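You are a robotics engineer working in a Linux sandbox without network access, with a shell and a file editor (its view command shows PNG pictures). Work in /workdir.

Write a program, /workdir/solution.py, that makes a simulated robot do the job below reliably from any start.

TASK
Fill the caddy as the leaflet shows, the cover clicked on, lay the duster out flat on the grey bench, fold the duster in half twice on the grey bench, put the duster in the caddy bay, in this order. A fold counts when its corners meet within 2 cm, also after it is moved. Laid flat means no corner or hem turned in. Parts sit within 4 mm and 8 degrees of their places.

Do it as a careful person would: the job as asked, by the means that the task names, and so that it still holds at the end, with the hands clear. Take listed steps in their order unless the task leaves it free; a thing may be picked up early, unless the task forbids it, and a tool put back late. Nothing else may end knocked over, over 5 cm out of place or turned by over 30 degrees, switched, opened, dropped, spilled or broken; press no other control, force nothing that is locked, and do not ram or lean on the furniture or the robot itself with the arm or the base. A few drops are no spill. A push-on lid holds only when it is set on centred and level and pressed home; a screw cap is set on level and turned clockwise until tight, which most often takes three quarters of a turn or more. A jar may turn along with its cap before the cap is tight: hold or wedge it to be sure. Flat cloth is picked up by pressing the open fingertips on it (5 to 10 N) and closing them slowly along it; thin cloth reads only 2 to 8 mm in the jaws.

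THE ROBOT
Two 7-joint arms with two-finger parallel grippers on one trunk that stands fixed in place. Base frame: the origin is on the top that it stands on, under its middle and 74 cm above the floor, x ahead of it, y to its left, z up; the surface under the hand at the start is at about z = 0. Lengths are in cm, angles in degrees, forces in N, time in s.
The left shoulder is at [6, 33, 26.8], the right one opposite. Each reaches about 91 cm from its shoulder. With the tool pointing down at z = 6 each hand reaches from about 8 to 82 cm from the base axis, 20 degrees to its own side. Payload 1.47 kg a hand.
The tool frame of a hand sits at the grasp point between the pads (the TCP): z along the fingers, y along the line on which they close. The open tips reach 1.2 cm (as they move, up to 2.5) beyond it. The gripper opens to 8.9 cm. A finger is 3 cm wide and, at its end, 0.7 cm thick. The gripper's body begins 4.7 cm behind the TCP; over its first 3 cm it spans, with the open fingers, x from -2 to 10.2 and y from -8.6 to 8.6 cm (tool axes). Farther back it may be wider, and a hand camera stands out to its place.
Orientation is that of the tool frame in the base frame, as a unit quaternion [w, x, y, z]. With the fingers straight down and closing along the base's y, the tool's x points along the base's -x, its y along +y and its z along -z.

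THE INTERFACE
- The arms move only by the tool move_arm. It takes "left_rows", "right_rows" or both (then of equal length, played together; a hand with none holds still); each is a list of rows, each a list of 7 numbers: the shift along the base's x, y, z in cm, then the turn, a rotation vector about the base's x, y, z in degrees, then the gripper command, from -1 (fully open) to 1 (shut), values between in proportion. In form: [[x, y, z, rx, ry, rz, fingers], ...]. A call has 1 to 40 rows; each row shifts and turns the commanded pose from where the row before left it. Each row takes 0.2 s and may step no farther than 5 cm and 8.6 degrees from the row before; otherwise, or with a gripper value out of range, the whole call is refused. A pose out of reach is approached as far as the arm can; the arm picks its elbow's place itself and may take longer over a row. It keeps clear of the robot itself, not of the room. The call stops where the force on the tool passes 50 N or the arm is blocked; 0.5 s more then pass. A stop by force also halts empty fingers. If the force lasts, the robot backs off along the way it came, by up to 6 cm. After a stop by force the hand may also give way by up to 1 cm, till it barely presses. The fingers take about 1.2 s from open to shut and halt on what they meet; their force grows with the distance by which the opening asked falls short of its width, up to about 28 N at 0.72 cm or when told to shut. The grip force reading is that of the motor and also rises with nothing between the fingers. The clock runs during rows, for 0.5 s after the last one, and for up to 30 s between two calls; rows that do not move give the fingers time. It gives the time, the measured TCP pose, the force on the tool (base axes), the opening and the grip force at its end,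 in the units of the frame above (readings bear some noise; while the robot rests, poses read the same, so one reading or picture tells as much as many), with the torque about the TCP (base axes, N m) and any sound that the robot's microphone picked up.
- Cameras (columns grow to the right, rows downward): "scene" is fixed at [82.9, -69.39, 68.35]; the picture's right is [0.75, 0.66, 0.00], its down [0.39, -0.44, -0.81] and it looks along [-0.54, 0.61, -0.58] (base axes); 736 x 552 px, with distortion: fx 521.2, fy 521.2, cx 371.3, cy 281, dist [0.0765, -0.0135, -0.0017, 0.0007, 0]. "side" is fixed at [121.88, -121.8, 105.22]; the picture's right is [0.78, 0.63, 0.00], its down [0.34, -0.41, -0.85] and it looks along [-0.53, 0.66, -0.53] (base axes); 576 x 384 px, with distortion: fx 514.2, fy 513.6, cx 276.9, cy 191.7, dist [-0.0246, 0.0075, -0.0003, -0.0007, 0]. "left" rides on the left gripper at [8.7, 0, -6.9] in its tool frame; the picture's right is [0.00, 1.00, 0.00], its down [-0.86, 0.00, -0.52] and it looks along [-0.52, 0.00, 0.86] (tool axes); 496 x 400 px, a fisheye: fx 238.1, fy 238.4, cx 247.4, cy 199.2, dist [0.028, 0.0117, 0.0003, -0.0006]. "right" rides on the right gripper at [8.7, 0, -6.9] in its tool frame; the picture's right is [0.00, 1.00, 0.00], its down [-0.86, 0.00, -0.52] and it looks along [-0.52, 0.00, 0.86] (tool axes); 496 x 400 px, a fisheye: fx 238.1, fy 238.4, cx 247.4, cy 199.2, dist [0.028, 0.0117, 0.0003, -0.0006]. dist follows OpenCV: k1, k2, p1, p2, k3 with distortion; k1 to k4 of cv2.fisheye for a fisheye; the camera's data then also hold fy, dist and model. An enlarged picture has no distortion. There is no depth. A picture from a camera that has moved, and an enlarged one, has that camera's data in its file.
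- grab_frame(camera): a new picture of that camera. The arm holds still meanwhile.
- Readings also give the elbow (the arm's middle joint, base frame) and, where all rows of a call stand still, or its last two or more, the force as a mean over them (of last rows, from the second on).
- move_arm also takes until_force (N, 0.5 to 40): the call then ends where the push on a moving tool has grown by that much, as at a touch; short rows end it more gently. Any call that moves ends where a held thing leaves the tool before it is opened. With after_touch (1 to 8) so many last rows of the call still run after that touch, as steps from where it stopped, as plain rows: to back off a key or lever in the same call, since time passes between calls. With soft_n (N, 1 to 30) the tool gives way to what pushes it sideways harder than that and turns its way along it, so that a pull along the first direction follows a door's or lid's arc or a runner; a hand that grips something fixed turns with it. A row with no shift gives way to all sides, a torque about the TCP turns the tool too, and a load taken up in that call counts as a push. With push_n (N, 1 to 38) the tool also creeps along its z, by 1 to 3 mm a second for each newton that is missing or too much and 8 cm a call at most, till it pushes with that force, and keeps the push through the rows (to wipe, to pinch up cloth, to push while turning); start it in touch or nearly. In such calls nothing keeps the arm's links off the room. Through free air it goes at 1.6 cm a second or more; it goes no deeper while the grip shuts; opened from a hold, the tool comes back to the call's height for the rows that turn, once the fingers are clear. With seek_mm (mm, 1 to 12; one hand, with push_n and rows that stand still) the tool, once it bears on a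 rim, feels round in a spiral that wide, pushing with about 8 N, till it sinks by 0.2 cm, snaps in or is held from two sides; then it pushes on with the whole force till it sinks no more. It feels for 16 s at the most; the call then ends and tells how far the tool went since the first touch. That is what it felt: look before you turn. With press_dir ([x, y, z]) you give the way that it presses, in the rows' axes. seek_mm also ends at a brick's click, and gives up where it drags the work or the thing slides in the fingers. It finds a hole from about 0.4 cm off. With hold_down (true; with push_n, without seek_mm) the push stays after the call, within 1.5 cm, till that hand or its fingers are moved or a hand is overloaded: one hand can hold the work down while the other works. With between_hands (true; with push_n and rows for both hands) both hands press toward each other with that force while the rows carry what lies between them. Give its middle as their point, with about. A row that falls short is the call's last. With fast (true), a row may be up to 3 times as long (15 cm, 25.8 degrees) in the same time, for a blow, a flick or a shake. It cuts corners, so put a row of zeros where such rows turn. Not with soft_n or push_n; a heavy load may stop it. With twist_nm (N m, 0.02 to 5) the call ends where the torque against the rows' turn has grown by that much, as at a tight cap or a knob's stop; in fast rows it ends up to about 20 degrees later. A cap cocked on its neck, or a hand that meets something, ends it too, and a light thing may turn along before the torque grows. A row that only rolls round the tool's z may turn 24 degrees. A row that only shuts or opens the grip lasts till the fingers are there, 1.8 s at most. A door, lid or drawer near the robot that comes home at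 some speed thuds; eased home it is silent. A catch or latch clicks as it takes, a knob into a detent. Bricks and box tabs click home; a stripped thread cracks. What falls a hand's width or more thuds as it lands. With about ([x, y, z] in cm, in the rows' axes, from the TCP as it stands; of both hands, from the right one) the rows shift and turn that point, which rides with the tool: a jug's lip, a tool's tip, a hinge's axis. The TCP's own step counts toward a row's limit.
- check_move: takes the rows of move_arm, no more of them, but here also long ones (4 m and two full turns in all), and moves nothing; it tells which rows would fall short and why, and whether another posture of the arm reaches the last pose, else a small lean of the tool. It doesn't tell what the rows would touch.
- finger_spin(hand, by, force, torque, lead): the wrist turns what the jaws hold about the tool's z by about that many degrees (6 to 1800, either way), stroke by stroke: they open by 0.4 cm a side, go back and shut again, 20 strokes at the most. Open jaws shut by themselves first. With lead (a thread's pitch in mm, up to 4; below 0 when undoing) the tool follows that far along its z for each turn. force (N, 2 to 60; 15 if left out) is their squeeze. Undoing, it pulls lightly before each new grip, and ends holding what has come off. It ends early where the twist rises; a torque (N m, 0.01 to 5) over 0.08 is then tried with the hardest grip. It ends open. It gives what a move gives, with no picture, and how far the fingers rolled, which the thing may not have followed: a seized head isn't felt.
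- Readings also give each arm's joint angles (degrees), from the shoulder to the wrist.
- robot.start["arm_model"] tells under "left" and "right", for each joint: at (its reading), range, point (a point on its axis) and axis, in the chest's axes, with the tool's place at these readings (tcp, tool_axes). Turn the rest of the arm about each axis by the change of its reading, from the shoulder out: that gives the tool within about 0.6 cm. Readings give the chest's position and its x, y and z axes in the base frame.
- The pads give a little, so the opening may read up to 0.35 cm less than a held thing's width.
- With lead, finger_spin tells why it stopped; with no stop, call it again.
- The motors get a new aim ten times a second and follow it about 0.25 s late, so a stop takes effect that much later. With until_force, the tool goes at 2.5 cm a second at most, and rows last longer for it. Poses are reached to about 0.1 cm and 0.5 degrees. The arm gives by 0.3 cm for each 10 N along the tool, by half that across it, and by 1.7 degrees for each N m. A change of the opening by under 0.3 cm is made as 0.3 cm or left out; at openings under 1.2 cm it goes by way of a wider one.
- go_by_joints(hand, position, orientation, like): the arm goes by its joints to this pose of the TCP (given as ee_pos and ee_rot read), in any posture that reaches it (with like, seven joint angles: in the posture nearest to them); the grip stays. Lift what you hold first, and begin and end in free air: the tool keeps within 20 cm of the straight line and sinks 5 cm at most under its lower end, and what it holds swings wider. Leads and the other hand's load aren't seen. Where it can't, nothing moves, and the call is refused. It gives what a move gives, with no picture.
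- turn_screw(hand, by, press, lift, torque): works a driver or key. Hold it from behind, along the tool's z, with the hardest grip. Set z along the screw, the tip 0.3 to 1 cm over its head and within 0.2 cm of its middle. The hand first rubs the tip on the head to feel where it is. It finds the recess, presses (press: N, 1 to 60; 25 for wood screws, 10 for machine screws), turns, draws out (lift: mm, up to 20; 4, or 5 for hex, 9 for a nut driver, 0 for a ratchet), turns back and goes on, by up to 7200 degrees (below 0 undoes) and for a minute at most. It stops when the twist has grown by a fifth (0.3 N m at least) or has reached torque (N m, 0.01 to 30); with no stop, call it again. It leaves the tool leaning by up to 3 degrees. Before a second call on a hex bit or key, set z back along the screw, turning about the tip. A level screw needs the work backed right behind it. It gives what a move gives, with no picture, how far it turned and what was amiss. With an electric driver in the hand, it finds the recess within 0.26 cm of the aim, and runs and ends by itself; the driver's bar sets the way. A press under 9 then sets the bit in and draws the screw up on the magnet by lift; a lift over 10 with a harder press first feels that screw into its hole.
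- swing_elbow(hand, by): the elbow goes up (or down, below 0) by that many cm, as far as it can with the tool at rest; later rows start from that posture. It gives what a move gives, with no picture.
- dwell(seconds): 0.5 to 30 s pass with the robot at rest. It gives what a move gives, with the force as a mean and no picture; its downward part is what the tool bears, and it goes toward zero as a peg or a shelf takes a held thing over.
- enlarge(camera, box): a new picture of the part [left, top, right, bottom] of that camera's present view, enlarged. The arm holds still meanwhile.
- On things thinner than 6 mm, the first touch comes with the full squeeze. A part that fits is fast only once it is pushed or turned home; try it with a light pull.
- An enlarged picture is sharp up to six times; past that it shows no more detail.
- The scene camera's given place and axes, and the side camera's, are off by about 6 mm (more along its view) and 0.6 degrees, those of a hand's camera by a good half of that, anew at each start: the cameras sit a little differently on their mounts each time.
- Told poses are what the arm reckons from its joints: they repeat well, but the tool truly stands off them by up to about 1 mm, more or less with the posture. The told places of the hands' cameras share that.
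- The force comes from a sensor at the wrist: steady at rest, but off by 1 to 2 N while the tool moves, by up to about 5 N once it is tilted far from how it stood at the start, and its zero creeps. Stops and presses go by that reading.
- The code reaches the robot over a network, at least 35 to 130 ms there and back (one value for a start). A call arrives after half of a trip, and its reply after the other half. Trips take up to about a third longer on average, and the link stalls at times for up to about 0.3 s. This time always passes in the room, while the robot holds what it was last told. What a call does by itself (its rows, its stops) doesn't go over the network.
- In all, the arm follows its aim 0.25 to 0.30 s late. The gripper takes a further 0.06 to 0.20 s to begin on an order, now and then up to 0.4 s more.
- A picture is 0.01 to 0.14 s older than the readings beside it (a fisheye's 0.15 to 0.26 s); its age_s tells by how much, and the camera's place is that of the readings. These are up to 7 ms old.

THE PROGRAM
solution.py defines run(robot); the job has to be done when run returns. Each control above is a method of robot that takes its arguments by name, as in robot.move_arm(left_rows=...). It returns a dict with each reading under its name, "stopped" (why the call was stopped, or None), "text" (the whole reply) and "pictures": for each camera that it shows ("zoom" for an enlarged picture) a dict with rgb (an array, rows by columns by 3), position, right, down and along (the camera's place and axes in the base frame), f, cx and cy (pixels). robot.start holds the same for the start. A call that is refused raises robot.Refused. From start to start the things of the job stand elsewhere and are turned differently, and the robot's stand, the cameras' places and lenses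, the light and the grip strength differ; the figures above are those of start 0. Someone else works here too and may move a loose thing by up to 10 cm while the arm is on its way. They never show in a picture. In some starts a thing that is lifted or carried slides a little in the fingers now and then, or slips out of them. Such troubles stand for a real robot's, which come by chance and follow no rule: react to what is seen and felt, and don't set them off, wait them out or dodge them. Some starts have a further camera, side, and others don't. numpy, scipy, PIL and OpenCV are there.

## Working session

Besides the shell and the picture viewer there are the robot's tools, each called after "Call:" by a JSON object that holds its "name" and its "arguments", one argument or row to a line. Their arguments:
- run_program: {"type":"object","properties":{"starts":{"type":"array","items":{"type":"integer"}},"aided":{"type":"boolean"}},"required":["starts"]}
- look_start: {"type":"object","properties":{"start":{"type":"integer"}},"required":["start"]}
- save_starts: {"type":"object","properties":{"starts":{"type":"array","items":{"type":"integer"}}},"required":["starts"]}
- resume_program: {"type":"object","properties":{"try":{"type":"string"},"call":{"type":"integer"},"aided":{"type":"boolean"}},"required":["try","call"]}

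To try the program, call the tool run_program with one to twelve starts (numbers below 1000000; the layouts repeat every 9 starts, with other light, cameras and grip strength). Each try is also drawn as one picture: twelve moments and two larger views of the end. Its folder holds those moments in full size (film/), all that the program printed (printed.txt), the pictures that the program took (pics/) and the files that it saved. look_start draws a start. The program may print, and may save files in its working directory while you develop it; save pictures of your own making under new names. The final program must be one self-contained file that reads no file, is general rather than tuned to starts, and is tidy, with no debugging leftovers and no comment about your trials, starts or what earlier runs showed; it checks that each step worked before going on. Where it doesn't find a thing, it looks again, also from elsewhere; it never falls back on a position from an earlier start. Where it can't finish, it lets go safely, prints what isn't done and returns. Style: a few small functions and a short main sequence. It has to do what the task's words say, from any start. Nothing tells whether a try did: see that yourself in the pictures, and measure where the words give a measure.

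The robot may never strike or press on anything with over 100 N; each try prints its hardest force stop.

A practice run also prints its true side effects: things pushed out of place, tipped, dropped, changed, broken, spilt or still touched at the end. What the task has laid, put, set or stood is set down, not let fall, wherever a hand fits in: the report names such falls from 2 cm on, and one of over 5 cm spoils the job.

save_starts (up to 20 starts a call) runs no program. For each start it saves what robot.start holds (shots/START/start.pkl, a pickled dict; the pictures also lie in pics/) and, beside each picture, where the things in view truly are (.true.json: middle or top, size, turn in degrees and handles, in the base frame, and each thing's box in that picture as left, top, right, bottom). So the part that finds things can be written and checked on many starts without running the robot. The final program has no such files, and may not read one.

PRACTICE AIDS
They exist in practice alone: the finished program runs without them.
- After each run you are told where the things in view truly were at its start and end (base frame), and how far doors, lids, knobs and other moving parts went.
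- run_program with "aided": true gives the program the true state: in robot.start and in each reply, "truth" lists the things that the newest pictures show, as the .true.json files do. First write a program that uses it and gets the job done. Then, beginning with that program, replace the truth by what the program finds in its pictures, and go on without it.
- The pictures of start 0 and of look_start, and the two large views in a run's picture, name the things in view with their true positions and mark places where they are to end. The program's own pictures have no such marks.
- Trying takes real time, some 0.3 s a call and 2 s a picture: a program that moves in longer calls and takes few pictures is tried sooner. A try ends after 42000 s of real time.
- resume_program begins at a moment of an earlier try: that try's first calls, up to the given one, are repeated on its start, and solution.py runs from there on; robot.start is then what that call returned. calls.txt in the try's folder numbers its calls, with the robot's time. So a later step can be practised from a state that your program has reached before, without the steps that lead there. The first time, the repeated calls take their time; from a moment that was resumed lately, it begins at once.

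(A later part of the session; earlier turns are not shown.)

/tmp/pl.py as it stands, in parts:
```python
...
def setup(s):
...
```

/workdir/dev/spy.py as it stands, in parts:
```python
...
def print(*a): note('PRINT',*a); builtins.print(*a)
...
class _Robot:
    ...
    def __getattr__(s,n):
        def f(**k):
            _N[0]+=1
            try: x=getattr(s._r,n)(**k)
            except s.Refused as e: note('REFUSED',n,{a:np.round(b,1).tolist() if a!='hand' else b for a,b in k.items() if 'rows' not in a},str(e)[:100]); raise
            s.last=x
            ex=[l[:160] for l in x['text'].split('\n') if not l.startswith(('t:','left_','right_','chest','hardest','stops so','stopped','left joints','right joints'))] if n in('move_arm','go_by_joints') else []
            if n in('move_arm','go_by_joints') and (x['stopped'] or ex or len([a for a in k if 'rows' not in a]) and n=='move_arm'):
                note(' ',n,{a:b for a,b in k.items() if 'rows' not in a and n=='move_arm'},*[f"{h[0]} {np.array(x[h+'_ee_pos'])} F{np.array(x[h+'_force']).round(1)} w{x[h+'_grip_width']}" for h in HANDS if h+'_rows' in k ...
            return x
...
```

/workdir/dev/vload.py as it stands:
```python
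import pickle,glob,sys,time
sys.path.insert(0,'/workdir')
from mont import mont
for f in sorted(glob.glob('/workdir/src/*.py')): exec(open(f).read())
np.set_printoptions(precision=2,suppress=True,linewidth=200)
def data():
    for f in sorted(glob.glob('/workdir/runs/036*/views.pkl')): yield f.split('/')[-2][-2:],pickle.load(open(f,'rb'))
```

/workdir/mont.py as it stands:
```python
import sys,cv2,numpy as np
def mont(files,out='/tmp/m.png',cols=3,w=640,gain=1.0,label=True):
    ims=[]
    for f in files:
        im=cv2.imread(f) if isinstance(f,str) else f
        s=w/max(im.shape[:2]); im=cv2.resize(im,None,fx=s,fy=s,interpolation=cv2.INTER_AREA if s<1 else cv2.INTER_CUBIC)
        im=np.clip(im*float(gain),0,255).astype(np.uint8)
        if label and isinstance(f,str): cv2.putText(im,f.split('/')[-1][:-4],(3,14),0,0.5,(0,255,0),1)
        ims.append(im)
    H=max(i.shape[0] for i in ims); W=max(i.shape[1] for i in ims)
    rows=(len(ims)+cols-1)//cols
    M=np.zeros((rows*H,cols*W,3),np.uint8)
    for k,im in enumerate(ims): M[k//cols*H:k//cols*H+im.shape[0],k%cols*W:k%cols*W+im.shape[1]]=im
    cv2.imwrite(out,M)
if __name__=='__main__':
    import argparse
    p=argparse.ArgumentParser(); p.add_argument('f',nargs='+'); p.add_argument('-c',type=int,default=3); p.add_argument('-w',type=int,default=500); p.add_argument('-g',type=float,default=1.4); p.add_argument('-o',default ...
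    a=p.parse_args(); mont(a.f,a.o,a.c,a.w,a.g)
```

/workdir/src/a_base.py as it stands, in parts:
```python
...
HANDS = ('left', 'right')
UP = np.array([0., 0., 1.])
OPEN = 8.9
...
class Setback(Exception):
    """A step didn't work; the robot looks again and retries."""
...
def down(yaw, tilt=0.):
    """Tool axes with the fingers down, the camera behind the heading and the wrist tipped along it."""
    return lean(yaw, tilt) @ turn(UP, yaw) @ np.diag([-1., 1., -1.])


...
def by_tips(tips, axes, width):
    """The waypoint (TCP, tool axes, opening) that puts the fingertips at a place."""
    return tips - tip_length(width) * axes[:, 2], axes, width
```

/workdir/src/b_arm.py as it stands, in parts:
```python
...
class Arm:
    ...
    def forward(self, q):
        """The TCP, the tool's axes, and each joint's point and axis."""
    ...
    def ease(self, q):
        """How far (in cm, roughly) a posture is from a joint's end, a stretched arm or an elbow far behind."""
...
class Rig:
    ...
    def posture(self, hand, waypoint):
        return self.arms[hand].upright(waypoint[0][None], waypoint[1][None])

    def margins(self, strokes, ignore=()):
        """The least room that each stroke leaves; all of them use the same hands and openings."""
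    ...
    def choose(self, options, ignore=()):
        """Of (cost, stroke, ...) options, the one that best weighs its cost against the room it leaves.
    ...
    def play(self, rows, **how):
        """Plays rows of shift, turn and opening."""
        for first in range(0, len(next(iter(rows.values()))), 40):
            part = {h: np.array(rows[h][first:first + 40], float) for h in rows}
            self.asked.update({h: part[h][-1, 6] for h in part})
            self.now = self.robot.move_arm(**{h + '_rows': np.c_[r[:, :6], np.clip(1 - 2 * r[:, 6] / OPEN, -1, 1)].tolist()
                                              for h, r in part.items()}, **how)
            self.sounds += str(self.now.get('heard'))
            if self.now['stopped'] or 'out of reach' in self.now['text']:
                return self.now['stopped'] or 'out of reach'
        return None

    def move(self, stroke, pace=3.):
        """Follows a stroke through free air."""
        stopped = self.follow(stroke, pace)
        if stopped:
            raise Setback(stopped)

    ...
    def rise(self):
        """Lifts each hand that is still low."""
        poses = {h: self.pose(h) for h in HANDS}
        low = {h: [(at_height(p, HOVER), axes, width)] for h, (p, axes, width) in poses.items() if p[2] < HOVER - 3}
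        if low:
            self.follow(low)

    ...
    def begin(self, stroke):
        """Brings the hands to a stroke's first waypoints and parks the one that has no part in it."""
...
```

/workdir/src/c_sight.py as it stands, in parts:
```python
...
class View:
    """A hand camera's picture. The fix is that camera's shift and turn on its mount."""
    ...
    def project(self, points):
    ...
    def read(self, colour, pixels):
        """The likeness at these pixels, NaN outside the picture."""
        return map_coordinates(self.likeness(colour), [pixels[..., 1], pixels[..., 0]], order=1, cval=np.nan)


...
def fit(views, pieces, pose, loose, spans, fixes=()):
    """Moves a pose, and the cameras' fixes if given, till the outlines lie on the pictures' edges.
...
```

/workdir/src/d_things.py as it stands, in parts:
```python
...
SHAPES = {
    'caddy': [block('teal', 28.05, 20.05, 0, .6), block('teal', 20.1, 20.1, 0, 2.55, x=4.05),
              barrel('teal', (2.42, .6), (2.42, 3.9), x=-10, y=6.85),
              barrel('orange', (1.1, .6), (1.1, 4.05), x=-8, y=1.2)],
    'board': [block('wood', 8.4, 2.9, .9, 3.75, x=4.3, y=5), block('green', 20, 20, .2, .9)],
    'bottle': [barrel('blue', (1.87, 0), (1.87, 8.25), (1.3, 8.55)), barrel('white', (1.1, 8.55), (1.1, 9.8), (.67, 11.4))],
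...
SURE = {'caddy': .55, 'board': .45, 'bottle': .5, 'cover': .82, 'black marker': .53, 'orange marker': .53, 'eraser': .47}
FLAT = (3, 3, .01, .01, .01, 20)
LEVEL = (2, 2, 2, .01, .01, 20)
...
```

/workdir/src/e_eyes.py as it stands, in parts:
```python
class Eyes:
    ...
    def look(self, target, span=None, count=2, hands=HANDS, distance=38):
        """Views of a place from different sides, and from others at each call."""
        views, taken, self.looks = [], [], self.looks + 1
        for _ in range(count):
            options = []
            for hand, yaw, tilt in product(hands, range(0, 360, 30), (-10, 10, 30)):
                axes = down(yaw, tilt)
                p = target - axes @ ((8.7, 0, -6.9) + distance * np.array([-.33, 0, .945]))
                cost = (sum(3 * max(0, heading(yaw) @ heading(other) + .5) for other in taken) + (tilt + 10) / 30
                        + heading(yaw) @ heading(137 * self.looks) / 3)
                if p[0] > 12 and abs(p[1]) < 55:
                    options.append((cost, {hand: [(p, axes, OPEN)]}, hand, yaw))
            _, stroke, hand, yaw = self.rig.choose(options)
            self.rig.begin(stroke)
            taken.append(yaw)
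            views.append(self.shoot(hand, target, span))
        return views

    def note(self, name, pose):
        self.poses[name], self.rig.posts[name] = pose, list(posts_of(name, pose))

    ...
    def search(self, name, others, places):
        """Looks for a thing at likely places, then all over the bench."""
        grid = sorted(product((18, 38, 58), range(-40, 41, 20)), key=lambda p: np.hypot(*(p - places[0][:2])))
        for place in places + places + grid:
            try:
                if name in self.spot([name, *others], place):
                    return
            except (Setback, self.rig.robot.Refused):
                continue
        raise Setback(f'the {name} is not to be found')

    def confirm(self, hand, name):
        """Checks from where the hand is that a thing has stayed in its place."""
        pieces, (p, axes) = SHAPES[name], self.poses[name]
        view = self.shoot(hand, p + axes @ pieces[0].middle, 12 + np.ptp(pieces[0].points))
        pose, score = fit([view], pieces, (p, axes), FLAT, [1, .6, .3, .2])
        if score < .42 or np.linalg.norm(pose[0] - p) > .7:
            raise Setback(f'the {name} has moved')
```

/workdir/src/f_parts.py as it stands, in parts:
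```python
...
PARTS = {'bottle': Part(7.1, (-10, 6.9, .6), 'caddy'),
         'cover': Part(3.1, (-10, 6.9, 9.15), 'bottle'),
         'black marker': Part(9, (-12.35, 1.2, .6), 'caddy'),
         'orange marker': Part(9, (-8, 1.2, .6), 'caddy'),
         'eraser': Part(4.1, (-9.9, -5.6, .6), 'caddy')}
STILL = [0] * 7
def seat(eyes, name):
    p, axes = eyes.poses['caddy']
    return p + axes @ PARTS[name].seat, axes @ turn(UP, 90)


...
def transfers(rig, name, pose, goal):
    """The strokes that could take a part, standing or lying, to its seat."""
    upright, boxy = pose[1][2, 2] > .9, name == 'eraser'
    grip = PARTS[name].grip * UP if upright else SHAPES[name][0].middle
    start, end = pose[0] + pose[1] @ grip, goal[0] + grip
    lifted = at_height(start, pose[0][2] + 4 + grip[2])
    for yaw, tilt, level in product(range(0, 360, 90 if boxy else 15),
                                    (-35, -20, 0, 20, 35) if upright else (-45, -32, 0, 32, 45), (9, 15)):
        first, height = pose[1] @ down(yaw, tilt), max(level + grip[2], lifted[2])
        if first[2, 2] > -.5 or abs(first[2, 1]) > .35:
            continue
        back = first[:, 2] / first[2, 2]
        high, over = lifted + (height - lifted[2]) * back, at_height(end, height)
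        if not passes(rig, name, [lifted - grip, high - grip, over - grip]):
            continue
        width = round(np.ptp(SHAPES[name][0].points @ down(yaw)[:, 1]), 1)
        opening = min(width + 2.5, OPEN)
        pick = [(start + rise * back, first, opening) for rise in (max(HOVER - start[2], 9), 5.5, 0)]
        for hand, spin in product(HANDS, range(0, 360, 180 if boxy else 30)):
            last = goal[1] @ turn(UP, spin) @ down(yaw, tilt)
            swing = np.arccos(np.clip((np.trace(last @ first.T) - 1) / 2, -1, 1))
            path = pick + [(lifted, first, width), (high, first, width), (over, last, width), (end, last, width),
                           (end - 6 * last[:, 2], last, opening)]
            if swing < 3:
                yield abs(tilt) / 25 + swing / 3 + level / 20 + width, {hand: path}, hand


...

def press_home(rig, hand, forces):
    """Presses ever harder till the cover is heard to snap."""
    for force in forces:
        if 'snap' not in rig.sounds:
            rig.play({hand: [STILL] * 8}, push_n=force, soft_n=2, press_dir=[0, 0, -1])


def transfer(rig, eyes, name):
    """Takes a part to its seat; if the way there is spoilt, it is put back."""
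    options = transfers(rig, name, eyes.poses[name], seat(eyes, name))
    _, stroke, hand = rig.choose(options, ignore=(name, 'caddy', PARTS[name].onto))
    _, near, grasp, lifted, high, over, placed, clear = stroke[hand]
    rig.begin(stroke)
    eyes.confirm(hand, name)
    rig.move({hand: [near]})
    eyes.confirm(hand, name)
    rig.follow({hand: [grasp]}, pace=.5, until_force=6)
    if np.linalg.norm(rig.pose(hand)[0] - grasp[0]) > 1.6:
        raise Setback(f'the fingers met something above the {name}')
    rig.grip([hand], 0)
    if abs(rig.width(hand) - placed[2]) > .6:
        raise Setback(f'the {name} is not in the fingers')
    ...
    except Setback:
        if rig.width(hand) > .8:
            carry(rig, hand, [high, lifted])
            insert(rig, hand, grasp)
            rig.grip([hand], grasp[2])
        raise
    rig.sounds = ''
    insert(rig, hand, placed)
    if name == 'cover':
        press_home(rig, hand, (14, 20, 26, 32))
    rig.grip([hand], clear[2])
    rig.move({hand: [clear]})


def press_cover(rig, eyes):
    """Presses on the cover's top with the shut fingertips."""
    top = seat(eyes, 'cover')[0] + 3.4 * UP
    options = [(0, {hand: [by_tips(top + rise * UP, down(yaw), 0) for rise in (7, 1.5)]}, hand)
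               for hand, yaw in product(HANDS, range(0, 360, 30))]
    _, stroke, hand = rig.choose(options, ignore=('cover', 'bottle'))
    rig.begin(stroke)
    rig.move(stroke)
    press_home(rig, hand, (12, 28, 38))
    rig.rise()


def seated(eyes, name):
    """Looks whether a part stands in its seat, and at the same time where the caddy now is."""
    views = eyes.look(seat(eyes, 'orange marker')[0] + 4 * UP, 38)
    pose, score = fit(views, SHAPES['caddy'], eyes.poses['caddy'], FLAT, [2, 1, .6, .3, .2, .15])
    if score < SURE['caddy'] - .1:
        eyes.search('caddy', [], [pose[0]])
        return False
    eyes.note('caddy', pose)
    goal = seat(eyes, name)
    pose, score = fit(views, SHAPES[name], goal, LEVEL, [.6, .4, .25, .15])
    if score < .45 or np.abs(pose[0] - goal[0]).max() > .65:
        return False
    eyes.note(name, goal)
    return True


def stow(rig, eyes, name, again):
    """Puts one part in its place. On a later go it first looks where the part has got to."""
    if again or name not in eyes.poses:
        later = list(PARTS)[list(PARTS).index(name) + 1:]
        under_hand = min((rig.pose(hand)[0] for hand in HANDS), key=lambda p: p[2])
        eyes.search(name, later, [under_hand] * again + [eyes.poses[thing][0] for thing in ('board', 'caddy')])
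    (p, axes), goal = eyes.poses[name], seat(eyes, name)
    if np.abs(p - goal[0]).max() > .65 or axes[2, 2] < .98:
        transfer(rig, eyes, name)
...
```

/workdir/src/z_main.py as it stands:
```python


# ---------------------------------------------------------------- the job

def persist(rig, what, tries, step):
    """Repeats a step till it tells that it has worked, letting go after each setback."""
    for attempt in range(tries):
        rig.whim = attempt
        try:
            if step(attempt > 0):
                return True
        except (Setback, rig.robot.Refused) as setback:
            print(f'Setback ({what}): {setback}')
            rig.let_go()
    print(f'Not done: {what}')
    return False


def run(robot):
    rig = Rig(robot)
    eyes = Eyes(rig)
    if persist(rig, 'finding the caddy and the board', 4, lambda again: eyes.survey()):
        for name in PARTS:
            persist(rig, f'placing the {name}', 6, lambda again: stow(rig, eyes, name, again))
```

View /workdir/runs/039_start28/film.png

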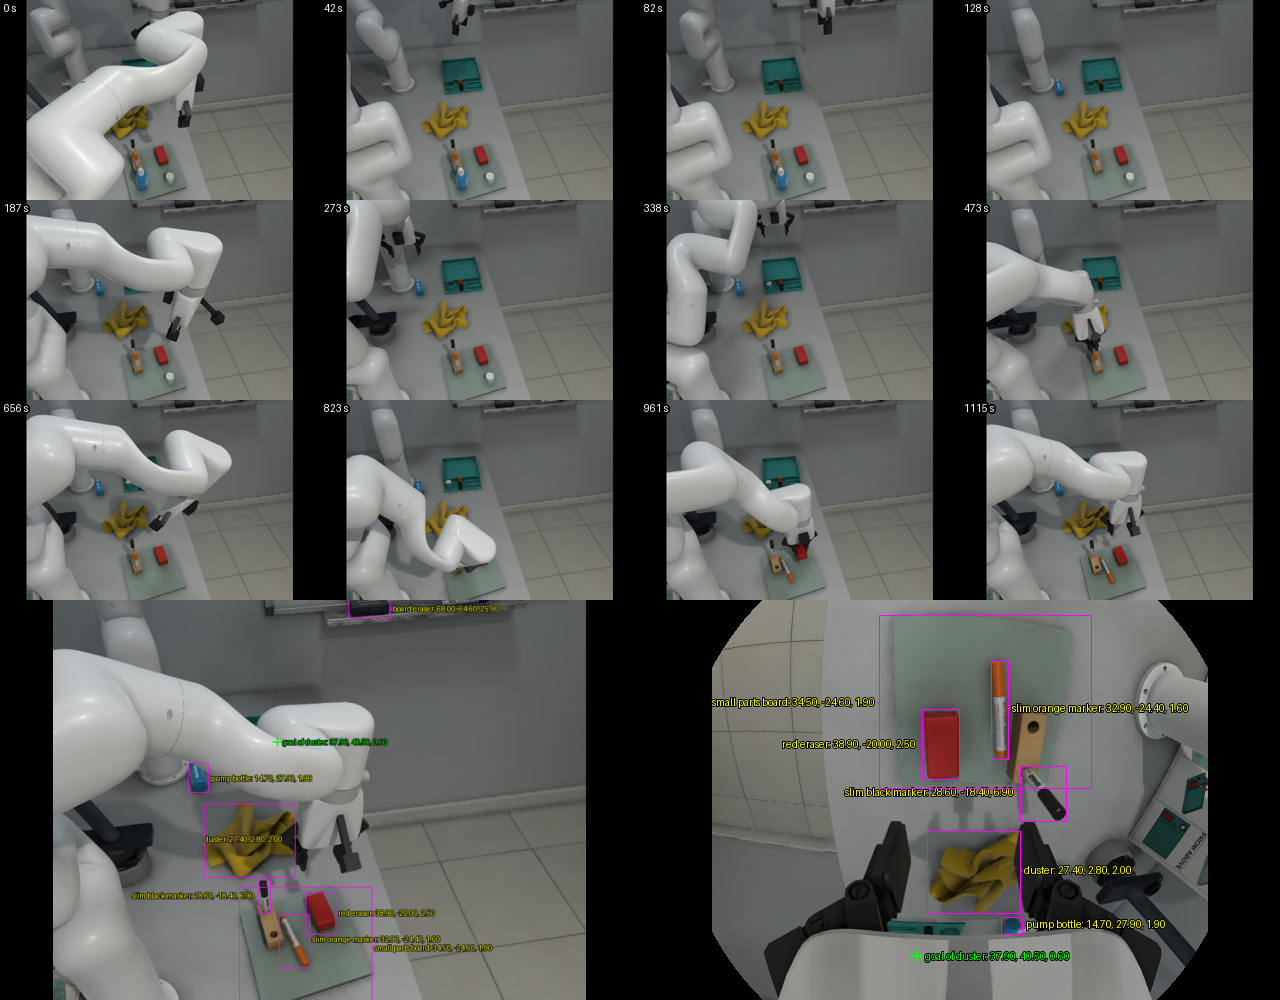

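```bash
cd /workdir && python - <<'E'
s=open('src/b_arm.py').read()
s+='''
    def take_up(self, options, ignore=()):
        """Chooses a stroke and begins it, passing over those whose start the robot refuses."""
        options = list(options)
        for _ in range(5):
            option = self.choose(options, ignore)
            try:
                self.begin(option[1])
                return option
            except self.robot.Refused:
                hand, path = next(iter(option[1].items()))
                options = [o for o in options if hand not in o[1] or np.abs(o[1][hand][0][1] - path[0][1]).max() > .3]
        raise Setback('the robot finds no way to the start')
'''
s=s.replace("""            self.sounds += str(self.now.get('heard'))
""","""            self.sounds += self.now.get('heard', '')
""")
open('src/b_arm.py','w').write(s)
s=open('src/e_eyes.py').read()
s=s.replace("""            _, stroke, hand, yaw = self.rig.choose(options)
            self.rig.begin(stroke)
""","""            _, _, hand, yaw = self.rig.take_up(options)
""")
s=s.replace("if score < .42 or np.linalg.norm(pose[0] - p) > .7:","if score < .3 or np.linalg.norm(pose[0] - p) > .65:")
s=s.replace("""    def confirm(self""","""    def review_caddy(self):
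        \"\"\"Looks at the caddy's seats and notes where it now stands. Gives the views.\"\"\"
        pose = self.poses['caddy']
        views = self.look(pose[0] + pose[1] @ (-8, 0, 4), 38)
        pose, score = fit(views, SHAPES['caddy'], pose, FLAT, [3, 2, 1, .6, .3, .2, .15])
        if score > SURE['caddy']:
            self.note('caddy', pose)
        else:
            self.search('caddy', [], [pose[0]])
        return views

    def confirm(self""")
s=s.replace("for place in places + places + grid:","for place in places * 2 + grid:")
open('src/e_eyes.py','w').write(s)
s=open('src/f_parts.py').read()
s=s.replace("opening = min(width + 2.5, OPEN)","opening = min(width + 1.7, OPEN)")
s=s[:s.index("def press_home(")]+s[s.index("def transfer(rig"):s.index("def press_cover(")]
s=s.replace("""    _, stroke, hand = rig.choose(options, ignore=(name, 'caddy', PARTS[name].onto))""","""    _, stroke, hand = rig.take_up(options, ignore=(name, 'caddy', PARTS[name].onto))""")
s=s.replace("    rig.begin(stroke)\n","")
s=s.replace("""    if name == 'cover':
        press_home(rig, hand, (14, 20, 26, 32))
""","")
s=s.replace("""    rig.move({hand: [clear]})
""","""    rig.move({hand: [clear]})
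    eyes.note(name, seat(eyes, name))
""")
s+='''def press_cover(rig, eyes):
    """Presses on the cover with the shut fingertips, ever harder, unless or until it is heard to snap on."""
    def clicked():
        return rig.sounds.rfind('snap') > rig.sounds.rfind('pop')

    if clicked():
        return
    top = seat(eyes, 'cover')[0] + 3.4 * UP
    options = [(0, {hand: [by_tips(top + rise * UP, down(yaw), 0) for rise in (9, 1)]}, hand)
               for hand, yaw in product(HANDS, range(0, 360, 30))]
    _, stroke, hand = rig.take_up(options, ignore=('cover', 'bottle'))
    eyes.confirm(hand, 'cover')
    rig.move(stroke)
    for force in (10, 18, 26, 33, 38):
        if not clicked():
            rig.play({hand: [STILL] * 8}, push_n=force)
    rig.rise()


def stow(rig, eyes, name, again):
    """Puts one part in its seat and looks whether it is there. On a later go it first looks where it has got to."""
    if again or name not in eyes.poses:
        under_hand = min((rig.pose(hand)[0] for hand in HANDS), key=lambda p: p[2])
        places = [under_hand] * again + [eyes.poses[thing][0] for thing in (name, 'board', 'caddy') if thing in eyes.poses]
        eyes.search(name, list(PARTS)[list(PARTS).index(name) + 1:], places)
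    if again:
        eyes.review_caddy()
    p, axes = eyes.poses[name]
    if np.abs(p - seat(eyes, name)[0]).max() > .65 or axes[2, 2] < .98:
        transfer(rig, eyes, name)
    if name == 'cover':
        press_cover(rig, eyes)
    views = eyes.review_caddy()
    pose, score = fit(views, SHAPES[name], seat(eyes, name), LEVEL, [.6, .4, .25, .15])
    return score > .45 and np.abs(pose[0] - seat(eyes, name)[0]).max() < .65
'''
open('src/f_parts.py','w').write(s)
s=open('src/z_main.py').read()
s=s.replace("""            persist(rig, f'placing the {name}', 6, lambda again: stow(rig, eyes, name, again))""","""            if not persist(rig, f'placing the {name}', 6, lambda again: stow(rig, eyes, name, again)):
                break""")
open('src/z_main.py','w').write(s)
s=open('dev/spy.py').read()
s=s.replace("'hardest',","'hardest','head pan',")
open('dev/spy.py','w').write(s)
E
./build.sh dev/spy.py && python -c "import solution" && rm -f log.txt; python /tmp/pl.py
```

```text
0 bot r z15 t20 r2.6 1.7s | cov r z15 t0 r4.5 0.7s | bla l z9 t0 r1.8 1.9s | ora l z15 t20 r1.2 6.4s | era r z9 t0 r1.2 0.3s |
2 bot l z15 t20 r0.8 5.6s | cov l z15 t35 r0.5 6.1s | bla l z9 t0 r2.4 0.7s | ora l z15 t0 r1.4 2.1s | era l z9 t20 r3.5 0.3s |
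3 bot l z15 t0 r0.4 6.7s | cov l z15 t20 r1.2 5.6s | bla l z9 t0 r2.6 1.0s | ora l z15 t0 r1.4 1.9s | era l z9 t20 r3.9 0.3s |
```

Call:
{"name": "run_program", "arguments": {
  "starts": [32,47,44]
}}

```text
start 32: the program ran to its end; ended at 404 s after 210 calls; force stops 0; side effects: none; picture: runs/040_start32/film.png
truly, at the start (base frame, cm): pump bottle middle [32.1, -33.4, 6.6], turned 84.0 degrees; slim black marker middle [33.4, -21.5, 6.9], turned 84.0 degrees; slim orange marker middle [32.8, -26.9, 6.9], turned 84.0 degrees; red eraser middle [43.0, -25.5, 2.5], turned 84.0 degrees; pump cover middle [41.9, -35.4, 2.6], turned 84.0 degrees; duster middle [27.4, 2.8, 2.0], its own corners [[36.1, 7.5, 0.3], [35.7, -2.5, 0.4], [17.6, -3.1, 0.3], [26.1, 14.9, 0.6]], 29% lying open; grey bench top [12.6, -2.0, 0.0], turned -90.0 degrees; caddy bay top [37.6, 39.0, 0.6], turned 90.0 degrees; small parts board middle [37.6, -29.0, 1.9], turned 84.0 degrees; cleaning caddy middle [37.6, 35.0, 2.0], turned 90.0 degrees
truly, at the end (base frame, cm): pump bottle middle [30.4, 24.4, 6.3], turned 106.0 degrees; slim black marker middle [35.9, 22.0, 6.2], turned 102.0 degrees; slim orange marker middle [36.0, 26.3, 6.2], turned 92.0 degrees; red eraser middle [42.8, 24.2, 2.2], turned -1.0 degrees; pump cover middle [30.4, 24.4, 10.8], turned 74.0 degrees; duster middle [27.4, 2.8, 2.0], its own corners [[36.1, 7.5, 0.3], [35.7, -2.5, 0.4], [17.6, -3.1, 0.3], [26.1, 14.9, 0.6]], 29% lying open; grey bench top [12.6, -2.0, 0.0], turned -90.0 degrees; caddy bay top [37.5, 38.3, 0.6], turned 89.0 degrees; board eraser middle [68.0, 64.6, 25.9], turned 0.0 degrees; cleaning caddy middle [37.4, 34.3, 2.0], turned 89.0 degrees
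Setback (placing the eraser): the eraser is not in the fingers

start 47: the program ran to its end; ended at 304 s after 157 calls; force stops 0; side effects: none; picture: runs/040_start47/film.png
truly, at the start (base frame, cm): pump bottle middle [6.8, -17.0, 6.6], turned 52.0 degrees; slim black marker middle [14.2, -7.5, 6.9], turned 52.0 degrees; slim orange marker middle [10.8, -11.9, 6.9], turned 52.0 degrees; red eraser middle [20.2, -16.1, 2.5], turned 52.0 degrees; pump cover middle [14.0, -23.9, 2.6], turned 52.0 degrees; duster middle [28.4, 10.9, 2.0], its own corners [[37.9, 8.1, 0.3], [30.5, 1.3, 0.4], [17.4, 13.6, 0.3], [36.1, 20.4, 0.6]], 29% lying open; grey bench top [14.6, 18.0, 0.0], turned -135.0 degrees; caddy bay top [61.2, 29.3, 0.6], turned 45.0 degrees; cleaning caddy middle [58.4, 26.5, 2.0], turned 45.0 degrees; small parts board middle [13.8, -16.1, 1.9], turned 52.0 degrees
truly, at the end (base frame, cm): pump bottle middle [46.5, 24.2, 6.3], turned 72.0 degrees; slim black marker middle [48.9, 18.6, 6.2], turned 95.0 degrees; slim orange marker middle [51.9, 21.6, 6.2], turned 65.0 degrees; red eraser middle [55.3, 15.4, 2.2], turned -45.0 degrees; pump cover middle [46.5, 24.2, 10.8], turned 61.0 degrees; duster middle [28.4, 10.9, 2.0], its own corners [[37.9, 8.1, 0.3], [30.5, 1.3, 0.4], [17.4, 13.6, 0.3], [36.1, 20.4, 0.6]], 29% lying open; grey bench top [14.6, 18.0, 0.0], turned -135.0 degrees; caddy bay top [61.2, 29.3, 0.6], turned 45.0 degrees; cleaning caddy middle [58.4, 26.4, 2.0], turned 45.0 degrees

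start 44: the program ran to its end; ended at 423 s after 195 calls; force stops 0; side effects: none; picture: runs/040_start44/film.png
truly, at the start (base frame, cm): pump bottle middle [30.0, -21.3, 6.6], turned 84.0 degrees; slim black marker middle [31.3, -9.4, 6.9], turned 84.0 degrees; slim orange marker middle [30.7, -14.8, 6.9], turned 84.0 degrees; red eraser middle [40.9, -13.5, 2.5], turned 84.0 degrees; pump cover middle [39.8, -23.4, 2.6], turned 84.0 degrees; duster middle [27.4, 12.8, 2.0], its own corners [[36.1, 17.5, 0.3], [35.7, 7.5, 0.4], [17.7, 6.9, 0.3], [26.1, 24.9, 0.6]], 29% lying open; grey bench top [12.6, 8.0, 0.0], turned -90.0 degrees; caddy bay top [37.6, 49.0, 0.6], turned 90.0 degrees; small parts board middle [35.5, -16.9, 1.9], turned 84.0 degrees; cleaning caddy middle [37.6, 45.0, 2.0], turned 90.0 degrees
truly, at the end (base frame, cm): pump bottle middle [30.7, 35.2, 6.3], turned 83.0 degrees; slim black marker middle [31.3, -9.4, 6.9], turned 84.0 degrees; slim orange marker middle [30.7, -14.8, 6.9], turned 84.0 degrees; red eraser middle [40.9, -13.5, 2.5], turned 84.0 degrees; pump cover middle [30.7, 35.2, 10.9], turned 76.0 degrees; duster middle [27.4, 12.8, 2.0], its own corners [[36.1, 17.5, 0.3], [35.7, 7.5, 0.4], [17.7, 6.9, 0.3], [26.1, 24.9, 0.6]], 29% lying open; grey bench top [12.6, 8.0, 0.0], turned -90.0 degrees; caddy bay top [37.6, 49.1, 0.6], turned 90.0 degrees; cleaning caddy middle [37.6, 45.1, 2.0], turned 90.0 degrees
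Setback (placing the cover): no safe way for the arms
Setback (placing the cover): no safe way for the arms
Setback (placing the cover): no safe way for the arms
Setback (placing the cover): no safe way for the arms
Setback (placing the cover): no safe way for the arms
Setback (placing the cover): no safe way for the arms
Not done: placing the cover
```

```bash
cd /workdir; grep -E "END|PRINT|REFUSED|reach|heard|left the|push_n': [1-3].}" runs/040*/log.txt | cut -c10-250
```

```text
start32/log.txt:[187 #100]   move_arm {'push_n': 10} r [30.58 25.2  14.98] F[-0.7 -2.  10.7] w0.0 
start32/log.txt:[190 #101]   move_arm {'push_n': 18} r [30.6  25.37 14.92] F[-1.6 -3.1 17.8] w0.0 
start32/log.txt:[192 #102]   move_arm {'push_n': 26} r [30.64 25.46 14.89] F[-2.4 -5.1 25.4] w0.0  heard: snap
start32/log.txt:[332 #169] PRINT Setback (placing the eraser): the eraser is not in the fingers
start32/log.txt:[404 #210] END real 458
start44/log.txt:[72 #39] REFUSED go_by_joints {'hand': 'left', 'position': [28.0, -21.5, 30.9], 'orientation': [0.1, -0.3, 1.0, 0.0], 'like': [72.0, 24.7, 0.0, 71.1, -9.8, 86.4, -77.2]} it found no way there; nothing moved
start44/log.txt:[91 #49] REFUSED go_by_joints {'hand': 'left', 'position': [27.6, -21.4, 30.9], 'orientation': [0.1, -0.3, 1.0, 0.0], 'like': [72.4, 24.3, 0.0, 71.6, -9.8, 86.3, -76.8]} it found no way there; nothing moved
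start44/log.txt:[183 #91] PRINT Setback (placing the cover): no safe way for the arms
start44/log.txt:[292 #137] PRINT Setback (placing the cover): no safe way for the arms
start44/log.txt:[306 #145] PRINT Setback (placing the cover): no safe way for the arms
start44/log.txt:[327 #153] PRINT Setback (placing the cover): no safe way for the arms
start44/log.txt:[345 #161] PRINT Setback (placing the cover): no safe way for the arms
start44/log.txt:[423 #195] PRINT Setback (placing the cover): no safe way for the arms
start44/log.txt:[423 #195] PRINT Not done: placing the cover
start44/log.txt:[423 #195] END real 444
start47/log.txt:[77 #41] REFUSED go_by_joints {'hand': 'left', 'position': [15.1, -16.1, 32.2], 'orientation': [-0.1, 0.0, 1.0, 0.0], 'like': [74.9, 6.0, 0.0, 94.3, 9.7, 82.5, -106.6]} it found no way there; nothing moved
start47/log.txt:[86 #46] REFUSED go_by_joints {'hand': 'left', 'position': [15.1, -16.1, 32.2], 'orientation': [-0.1, 0.0, 1.0, 0.0], 'like': [75.0, 5.9, 0.0, 94.4, 9.7, 82.4, -106.6]} it found no way there; nothing moved
start47/log.txt:[171 #87]   move_arm {'push_n': 10} l [46.54 24.36 15.02] F[-1.1  0.3  9.2] w0.0 
start47/log.txt:[173 #88]   move_arm {'push_n': 18} l [46.62 24.34 14.93] F[-3.4  0.1 19.1] w0.0  heard: snap
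start47/log.txt:[304 #157] END real 347
```

```bash
cd /workdir && cat > /tmp/pl3.py <<'E'
__name__='x'
exec(open('/tmp/pl.py').read())
rig,eyes,T=setup(8)
for m in ('bottle','cover'): eyes.note(m,seat(eyes,m))
top=seat(eyes,'cover')[0]+3.4*UP; print(top)
for h in HANDS:
  for rise in (9,1):
    W=[by_tips(top+rise*UP,down(y),0) for y in range(0,360,30)]
    print(h,rise,rig.margins([{h:[w]} for w in W],('cover','bottle')))
    q=rig.posture(h,W[3]); print('  ',q,rig.arms[h].ease(q),rig.arms[h].forward(q)[2][0,3])
E
python /tmp/pl3.py; grep -E "#1(5[5-9]|6[0-9]|7[0-9])\]" runs/040_start32/log.txt | cut -c1-170
```

```text
[30.7  35.   12.55]
left 9 [-2.2 -2.2 -2.2 -2.2 -2.2 -2.2 -2.2 -2.2 -2.2 -2.2 -2.2 -2.2]
   [[ -4.65 -47.11   0.   153.03   0.    74.08 -94.65]] [-2.2] [-11.83  31.54  50.6 ]
left 1 [-1.34 -1.31 -1.31 -1.31 -1.31 -1.31 -1.31 -1.31 -1.31 -1.31 -1.31 -1.31]
   [[ -4.65 -42.95   0.   164.26  -0.    58.69 -94.65]] [-1.31] [-10.06  31.68  51.83]
right 9 [-3.64 -3.64 -3.64 -3.64 -3.64 -3.64 -3.63 -3.63 -3.64 -3.64 -3.64 -3.64]
   [[ 70.05  67.98   0.    10.41   0.01 101.15 160.05]] [-3.45] [15.95 -5.63 32.93]
right 1 [-1.9  -1.91 -1.84 -1.71 -1.58 -1.48 -1.43 -1.43 -1.47 -1.57 -1.7  -1.83]
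   [[ 70.05  78.29   0.     3.53   0.01  97.65 160.05]] [-4.31] [16.16 -5.04 27.62]
[320 #162] fit 2 ['caddy'] [-0.03 -0.64 -0.  ] 0.68
[320 #162] fit 2 ['orange marker'] [ 0.05 -0.15  0.07] 0.91
[320 #162] chose 5.35 ['left'] room [3.84]
[326 #165] fit 1 ['eraser'] [ 0.19  0.03 -0.  ] 0.73
[328 #167] fit 1 ['eraser'] [ 0.23  0.28 -0.  ] 0.70
[328 #168]   move_arm {'until_force': 6} l [ 42.88 -25.62   5.09] F[-0.8 -0.3 -0.2] w5.28 
[332 #169] PRINT Setback (placing the eraser): the eraser is not in the fingers
[348 #178] find eraser [ 43.49 -31.34   1.01] yaw 84 up 1.00 0.70
```

```bash
cd /workdir && python - <<'E'
s=open('src/f_parts.py').read()
s=s.replace("""    options = [(0, {hand: [by_tips(top + rise * UP, down(yaw), 0) for rise in (9, 1)]}, hand)
               for hand, yaw in product(HANDS, range(0, 360, 30))]
""","""    options = []
    for hand, yaw, tilt in product(HANDS, range(0, 360, 30), (0, 15)):
        axes = down(yaw, tilt)
        tips = top + 1.5 * np.sign(tilt) * axes[:, 0]
        options.append((tilt / 5, {hand: [by_tips(tips + rise * UP, axes, 0) for rise in (7, 1)]}, hand))
""")
s=s.replace("rig.play({hand: [STILL] * 8}, push_n=force)","rig.play({hand: [STILL] * 8}, push_n=force, press_dir=[0, 0, -1])")
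open('src/f_parts.py','w').write(s)
E
cat > /tmp/pl3.py <<'E'
__name__='x'
exec(open('/tmp/pl.py').read())
rig,eyes,T=setup(8)
for m in ('bottle','cover'): eyes.note(m,seat(eyes,m))
top=seat(eyes,'cover')[0]+3.4*UP; print(top)
for h in HANDS:
    print(h,rig.margins([{h:[by_tips(top+r*UP+1.5*down(y,15)[:,0],down(y,15),0) for r in (7,1)]} for y in range(0,360,30)],('cover','bottle')))
E
python /tmp/pl3.py; for r in 017 018 022 026 027; do echo == $r; grep -E "cloth|rel| d " runs/${r}_start0/printed.txt | tail -5 | cut -c1-200; done; ls runs/027_start0/pics | tail; cat dev/e9.py | head -60
```

```text
[30.7  35.   12.55]
left [-1.65  0.72 -0.16 -1.51 -3.04 -4.29 -4.86 -4.55 -3.48 -1.99 -0.54  0.51]
right [-5.09 -7.46 -8.65 -8.4  -6.77 -4.14 -2.47  1.29  2.41  2.2   0.45 -2.99]
== 017
   cloth [[8.7, 17.3, 0.4], [9.0, -11.3, 0.3], [38.1, -11.5, 0.3], [38.0, 18.1, 0.7]] 0.99 1.2
   cloth [[20.5, 17.8, 2.9], [20.3, -11.4, 2.6], [22.3, -11.4, 2.5], [22.2, 18.1, 2.9]] 0.1 17.5
   cloth [[31.7, 18.0, 1.2], [31.4, -11.5, 0.8], [32.1, -11.5, 0.3], [32.5, 18.3, 0.3]] 0.51 2.3
   cloth [[31.6, 18.0, 1.1], [31.4, -11.5, 0.8], [32.1, -11.5, 0.3], [32.5, 18.3, 0.3]] 0.51 3.1
   d [29.5, 0.9, 29.8, 1.2, 29.5, 29.8]
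== 018
   cloth [[31.6, 18.0, 1.1], [31.4, -11.5, 0.8], [32.1, -11.5, 0.3], [32.5, 18.3, 0.3]] 0.51 3.1
   cloth [[18.5, -4.5, 4.2], [23.0, -2.9, 2.7], [21.8, -2.7, 2.3], [20.1, -3.0, 2.2]] 0.09 18.1
   cloth [[32.2, -4.6, 2.0], [32.7, -3.3, 0.3], [31.3, -2.8, 0.5], [30.8, -3.0, 1.0]] 0.28 3.4
   cloth [[32.3, -4.7, 2.0], [32.9, -3.3, 0.3], [31.5, -2.8, 0.5], [31.0, -3.0, 0.9]] 0.28 3.4
   d [2.3, 1.5, 0.7, 2.4, 2.5, 2.0]
== 022
   rel [[0.8, -1.2, 1.9], [1.0, 0.2, 0.3], [-0.6, 0.6, 0.7], [-1.0, 0.4, 1.1]] maxh 2.4 max3 2.6
   cloth [[31.9, -0.8, 10.7], [32.7, 2.0, 8.1], [31.2, 2.0, 10.0], [30.9, 0.2, 11.1]] 0.15 16.6
   rel [[0.2, -1.6, 10.7], [1.0, 1.2, 8.1], [-0.5, 1.2, 10.0], [-0.8, -0.7, 11.1]] maxh 2.9 max3 3.9
   cloth [[31.9, -4.5, 2.1], [32.8, -3.9, 0.3], [31.5, -2.9, 0.5], [31.0, -3.3, 0.9]] 0.25 4.6
   rel [[0.1, -0.8, 2.1], [1.0, -0.2, 0.3], [-0.3, 0.8, 0.5], [-0.8, 0.4, 0.9]] maxh 1.9 max3 2.3
== 026
   cloth [[47.9, -8.1, 3.3], [18.6, -7.5, 2.9], [18.6, -9.8, 2.8], [48.1, -9.6, 3.3]] 0.1 17.8
   cloth [[48.0, -1.7, 0.3], [18.3, -1.7, 0.3], [18.5, -2.6, 0.7], [48.2, -2.3, 1.2]] 0.51 2.4
   cloth [[48.0, -1.8, 0.3], [18.3, -1.8, 0.3], [18.5, -2.7, 0.7], [48.2, -2.4, 1.1]] 0.51 2.7
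   d [29.7, 1.0, 29.7, 1.0, 29.5, 29.9]
   cloth [[48.0, -1.8, 0.3], [18.3, -1.8, 0.3], [18.5, -2.7, 0.7], [48.2, -2.4, 1.1]] 0.52 2.6
== 027
   cloth [[47.8, -2.0, 0.3], [22.2, -1.1, 0.1], [22.9, -2.0, 0.5], [48.0, -2.6, 1.1]] 0.44 2.9
   cloth [[47.8, -2.0, 0.3], [32.2, -1.7, 7.6], [33.3, -2.3, 9.0], [48.0, -2.6, 1.2]] 0.3 10.4
   cloth [[47.8, -1.7, 0.3], [41.9, -1.7, 2.4], [43.6, -2.3, 2.9], [48.0, -2.9, 1.1]] 0.25 4.0
   cloth [[47.7, -1.9, 0.3], [47.6, -2.3, 2.2], [48.9, -3.2, 1.6], [47.9, -3.1, 0.9]] 0.27 3.7
   rel [[-0.3, 0.7, 0.3], [-0.4, 0.3, 2.2], [0.9, -0.6, 1.6], [-0.1, -0.5, 0.9]] maxh 1.8 max3 2.2
077_scene.json
077_scene.png
078_zoom.json
078_zoom.png
080_zoom.json
080_zoom.png
082_zoom.json
082_zoom.png
086_zoom.json
086_zoom.png
def run(robot):
    r=Rig(robot)
    c=quiet(r)
    L=(c[0,:2]+c[3,:2])/2; Rr=(c[1,:2]+c[2,:2])/2; L[0]=Rr[0]=23.3
    r.move(right=[((14,-9,22),),((28,-14,22),)])
    gojoint(r,'left',(26,17,18),Z(90)); gojoint(r,'right',(26,-13,18),Z(-90))
    pinch3(r,{'left':(L,Z(90),0),'right':(Rr,Z(-90),0)},{'left':(0,0),'right':(0,0)},w=4.5,push=9)
    n=np.array([1.,0])
    c=hanglay(r,('left','right'),{'left':np.array([45,L[1]-.5]),'right':np.array([45,Rr[1]+.5])},n,roll=30)
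```

```bash
cd /workdir && python mont.py runs/027_start0/pics/078_zoom.png runs/027_start0/pics/080_zoom.png runs/027_start0/pics/082_zoom.png runs/027_start0/pics/086_zoom.png -w 700 -c 2 -g 1.4; ls runs/027_start0/ runs/027_start0/film
```

```text
runs/027_start0/:
calls.txt
film
film.png
pics
printed.txt
solution.py

runs/027_start0/film:
00_69s.png
01_76s.png
02_86s.png
03_86s.png
04_92s.png
05_99s.png
06_110s.png
07_117s.png
08_117s.png
09_117s.png
10_125s.png
11_127s.png
```

View /tmp/m.png

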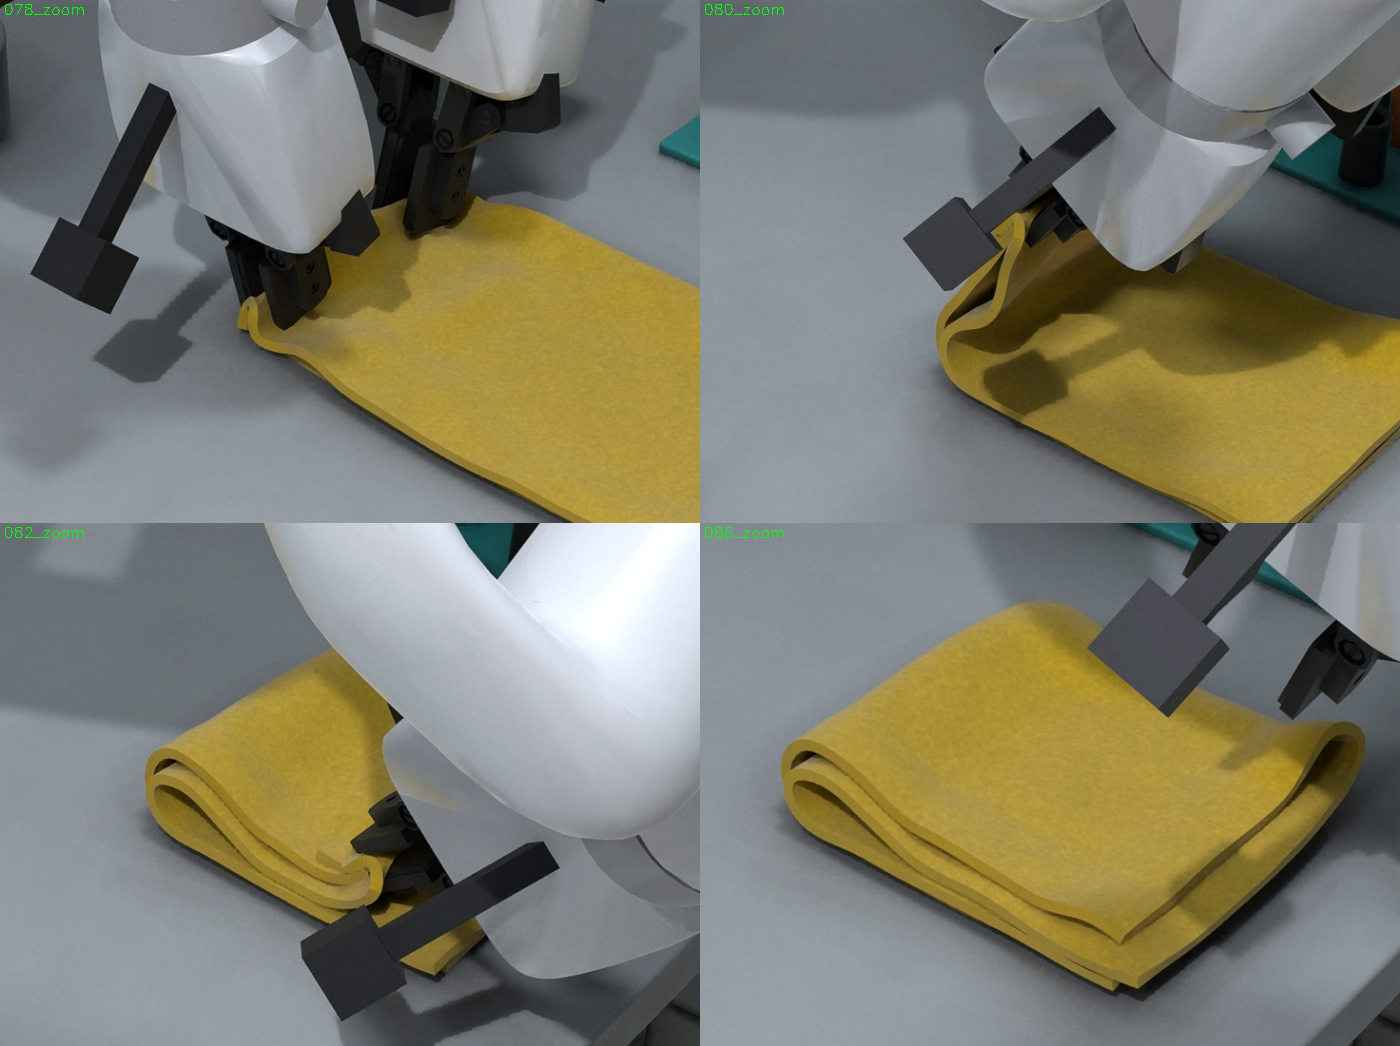

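```bash
cd /workdir
cat > /tmp/c1.py <<'E'
exec(open('/workdir/dev/vload.py').read())
ims=[]
for f in ('039_start31','039_start38','040_start44'):
    D=pickle.load(open(f'/workdir/runs/{f}/views.pkl','rb'))
    fix={v['hand']:v['fix'] for v in D}; V=[View(v['pic'],v['hand'],fix[v['hand']]) for v in D[2:6]]
    print([v['pic']['rgb'].shape for v in D[:9]])
    c={'31':(27,3),'38':(28,11),'44':(27,13)}[f[-2:]]
    a=np.arange(-18,18,.08); G=np.stack(np.meshgrid(c[0]-a,c[1]-a,[.4],indexing='ij'),-1)[:,:,0]
    P=V[0].project(G).astype(np.float32)
    ims.append(np.clip(cv2.remap(V[0].rgb,P[...,0],P[...,1],cv2.INTER_CUBIC)[...,::-1]*1.3,0,255).astype(np.uint8))
    M=np.array([v.read('yellow',v.project(G)) for v in V])
    ims.append(np.dstack([np.nanmin(M,0),np.nanmean(M,0),np.nanmax(M,0)]).__mul__(255).astype(np.uint8))
mont(ims,cols=4,w=450)
E
python /tmp/c1.py
```

```text
[(400, 496, 3), (400, 496, 3), (400, 496, 3), (400, 496, 3), (400, 496, 3), (400, 496, 3), (496, 496, 3), (496, 496, 3), (496, 496, 3)]
[(400, 496, 3), (400, 496, 3), (400, 496, 3), (400, 496, 3), (400, 496, 3), (400, 496, 3), (496, 496, 3), (496, 496, 3), (496, 496, 3)]
[(400, 496, 3), (400, 496, 3), (400, 496, 3), (400, 496, 3), (400, 496, 3), (400, 496, 3), (496, 496, 3), (496, 496, 3), (496, 496, 3)]
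```

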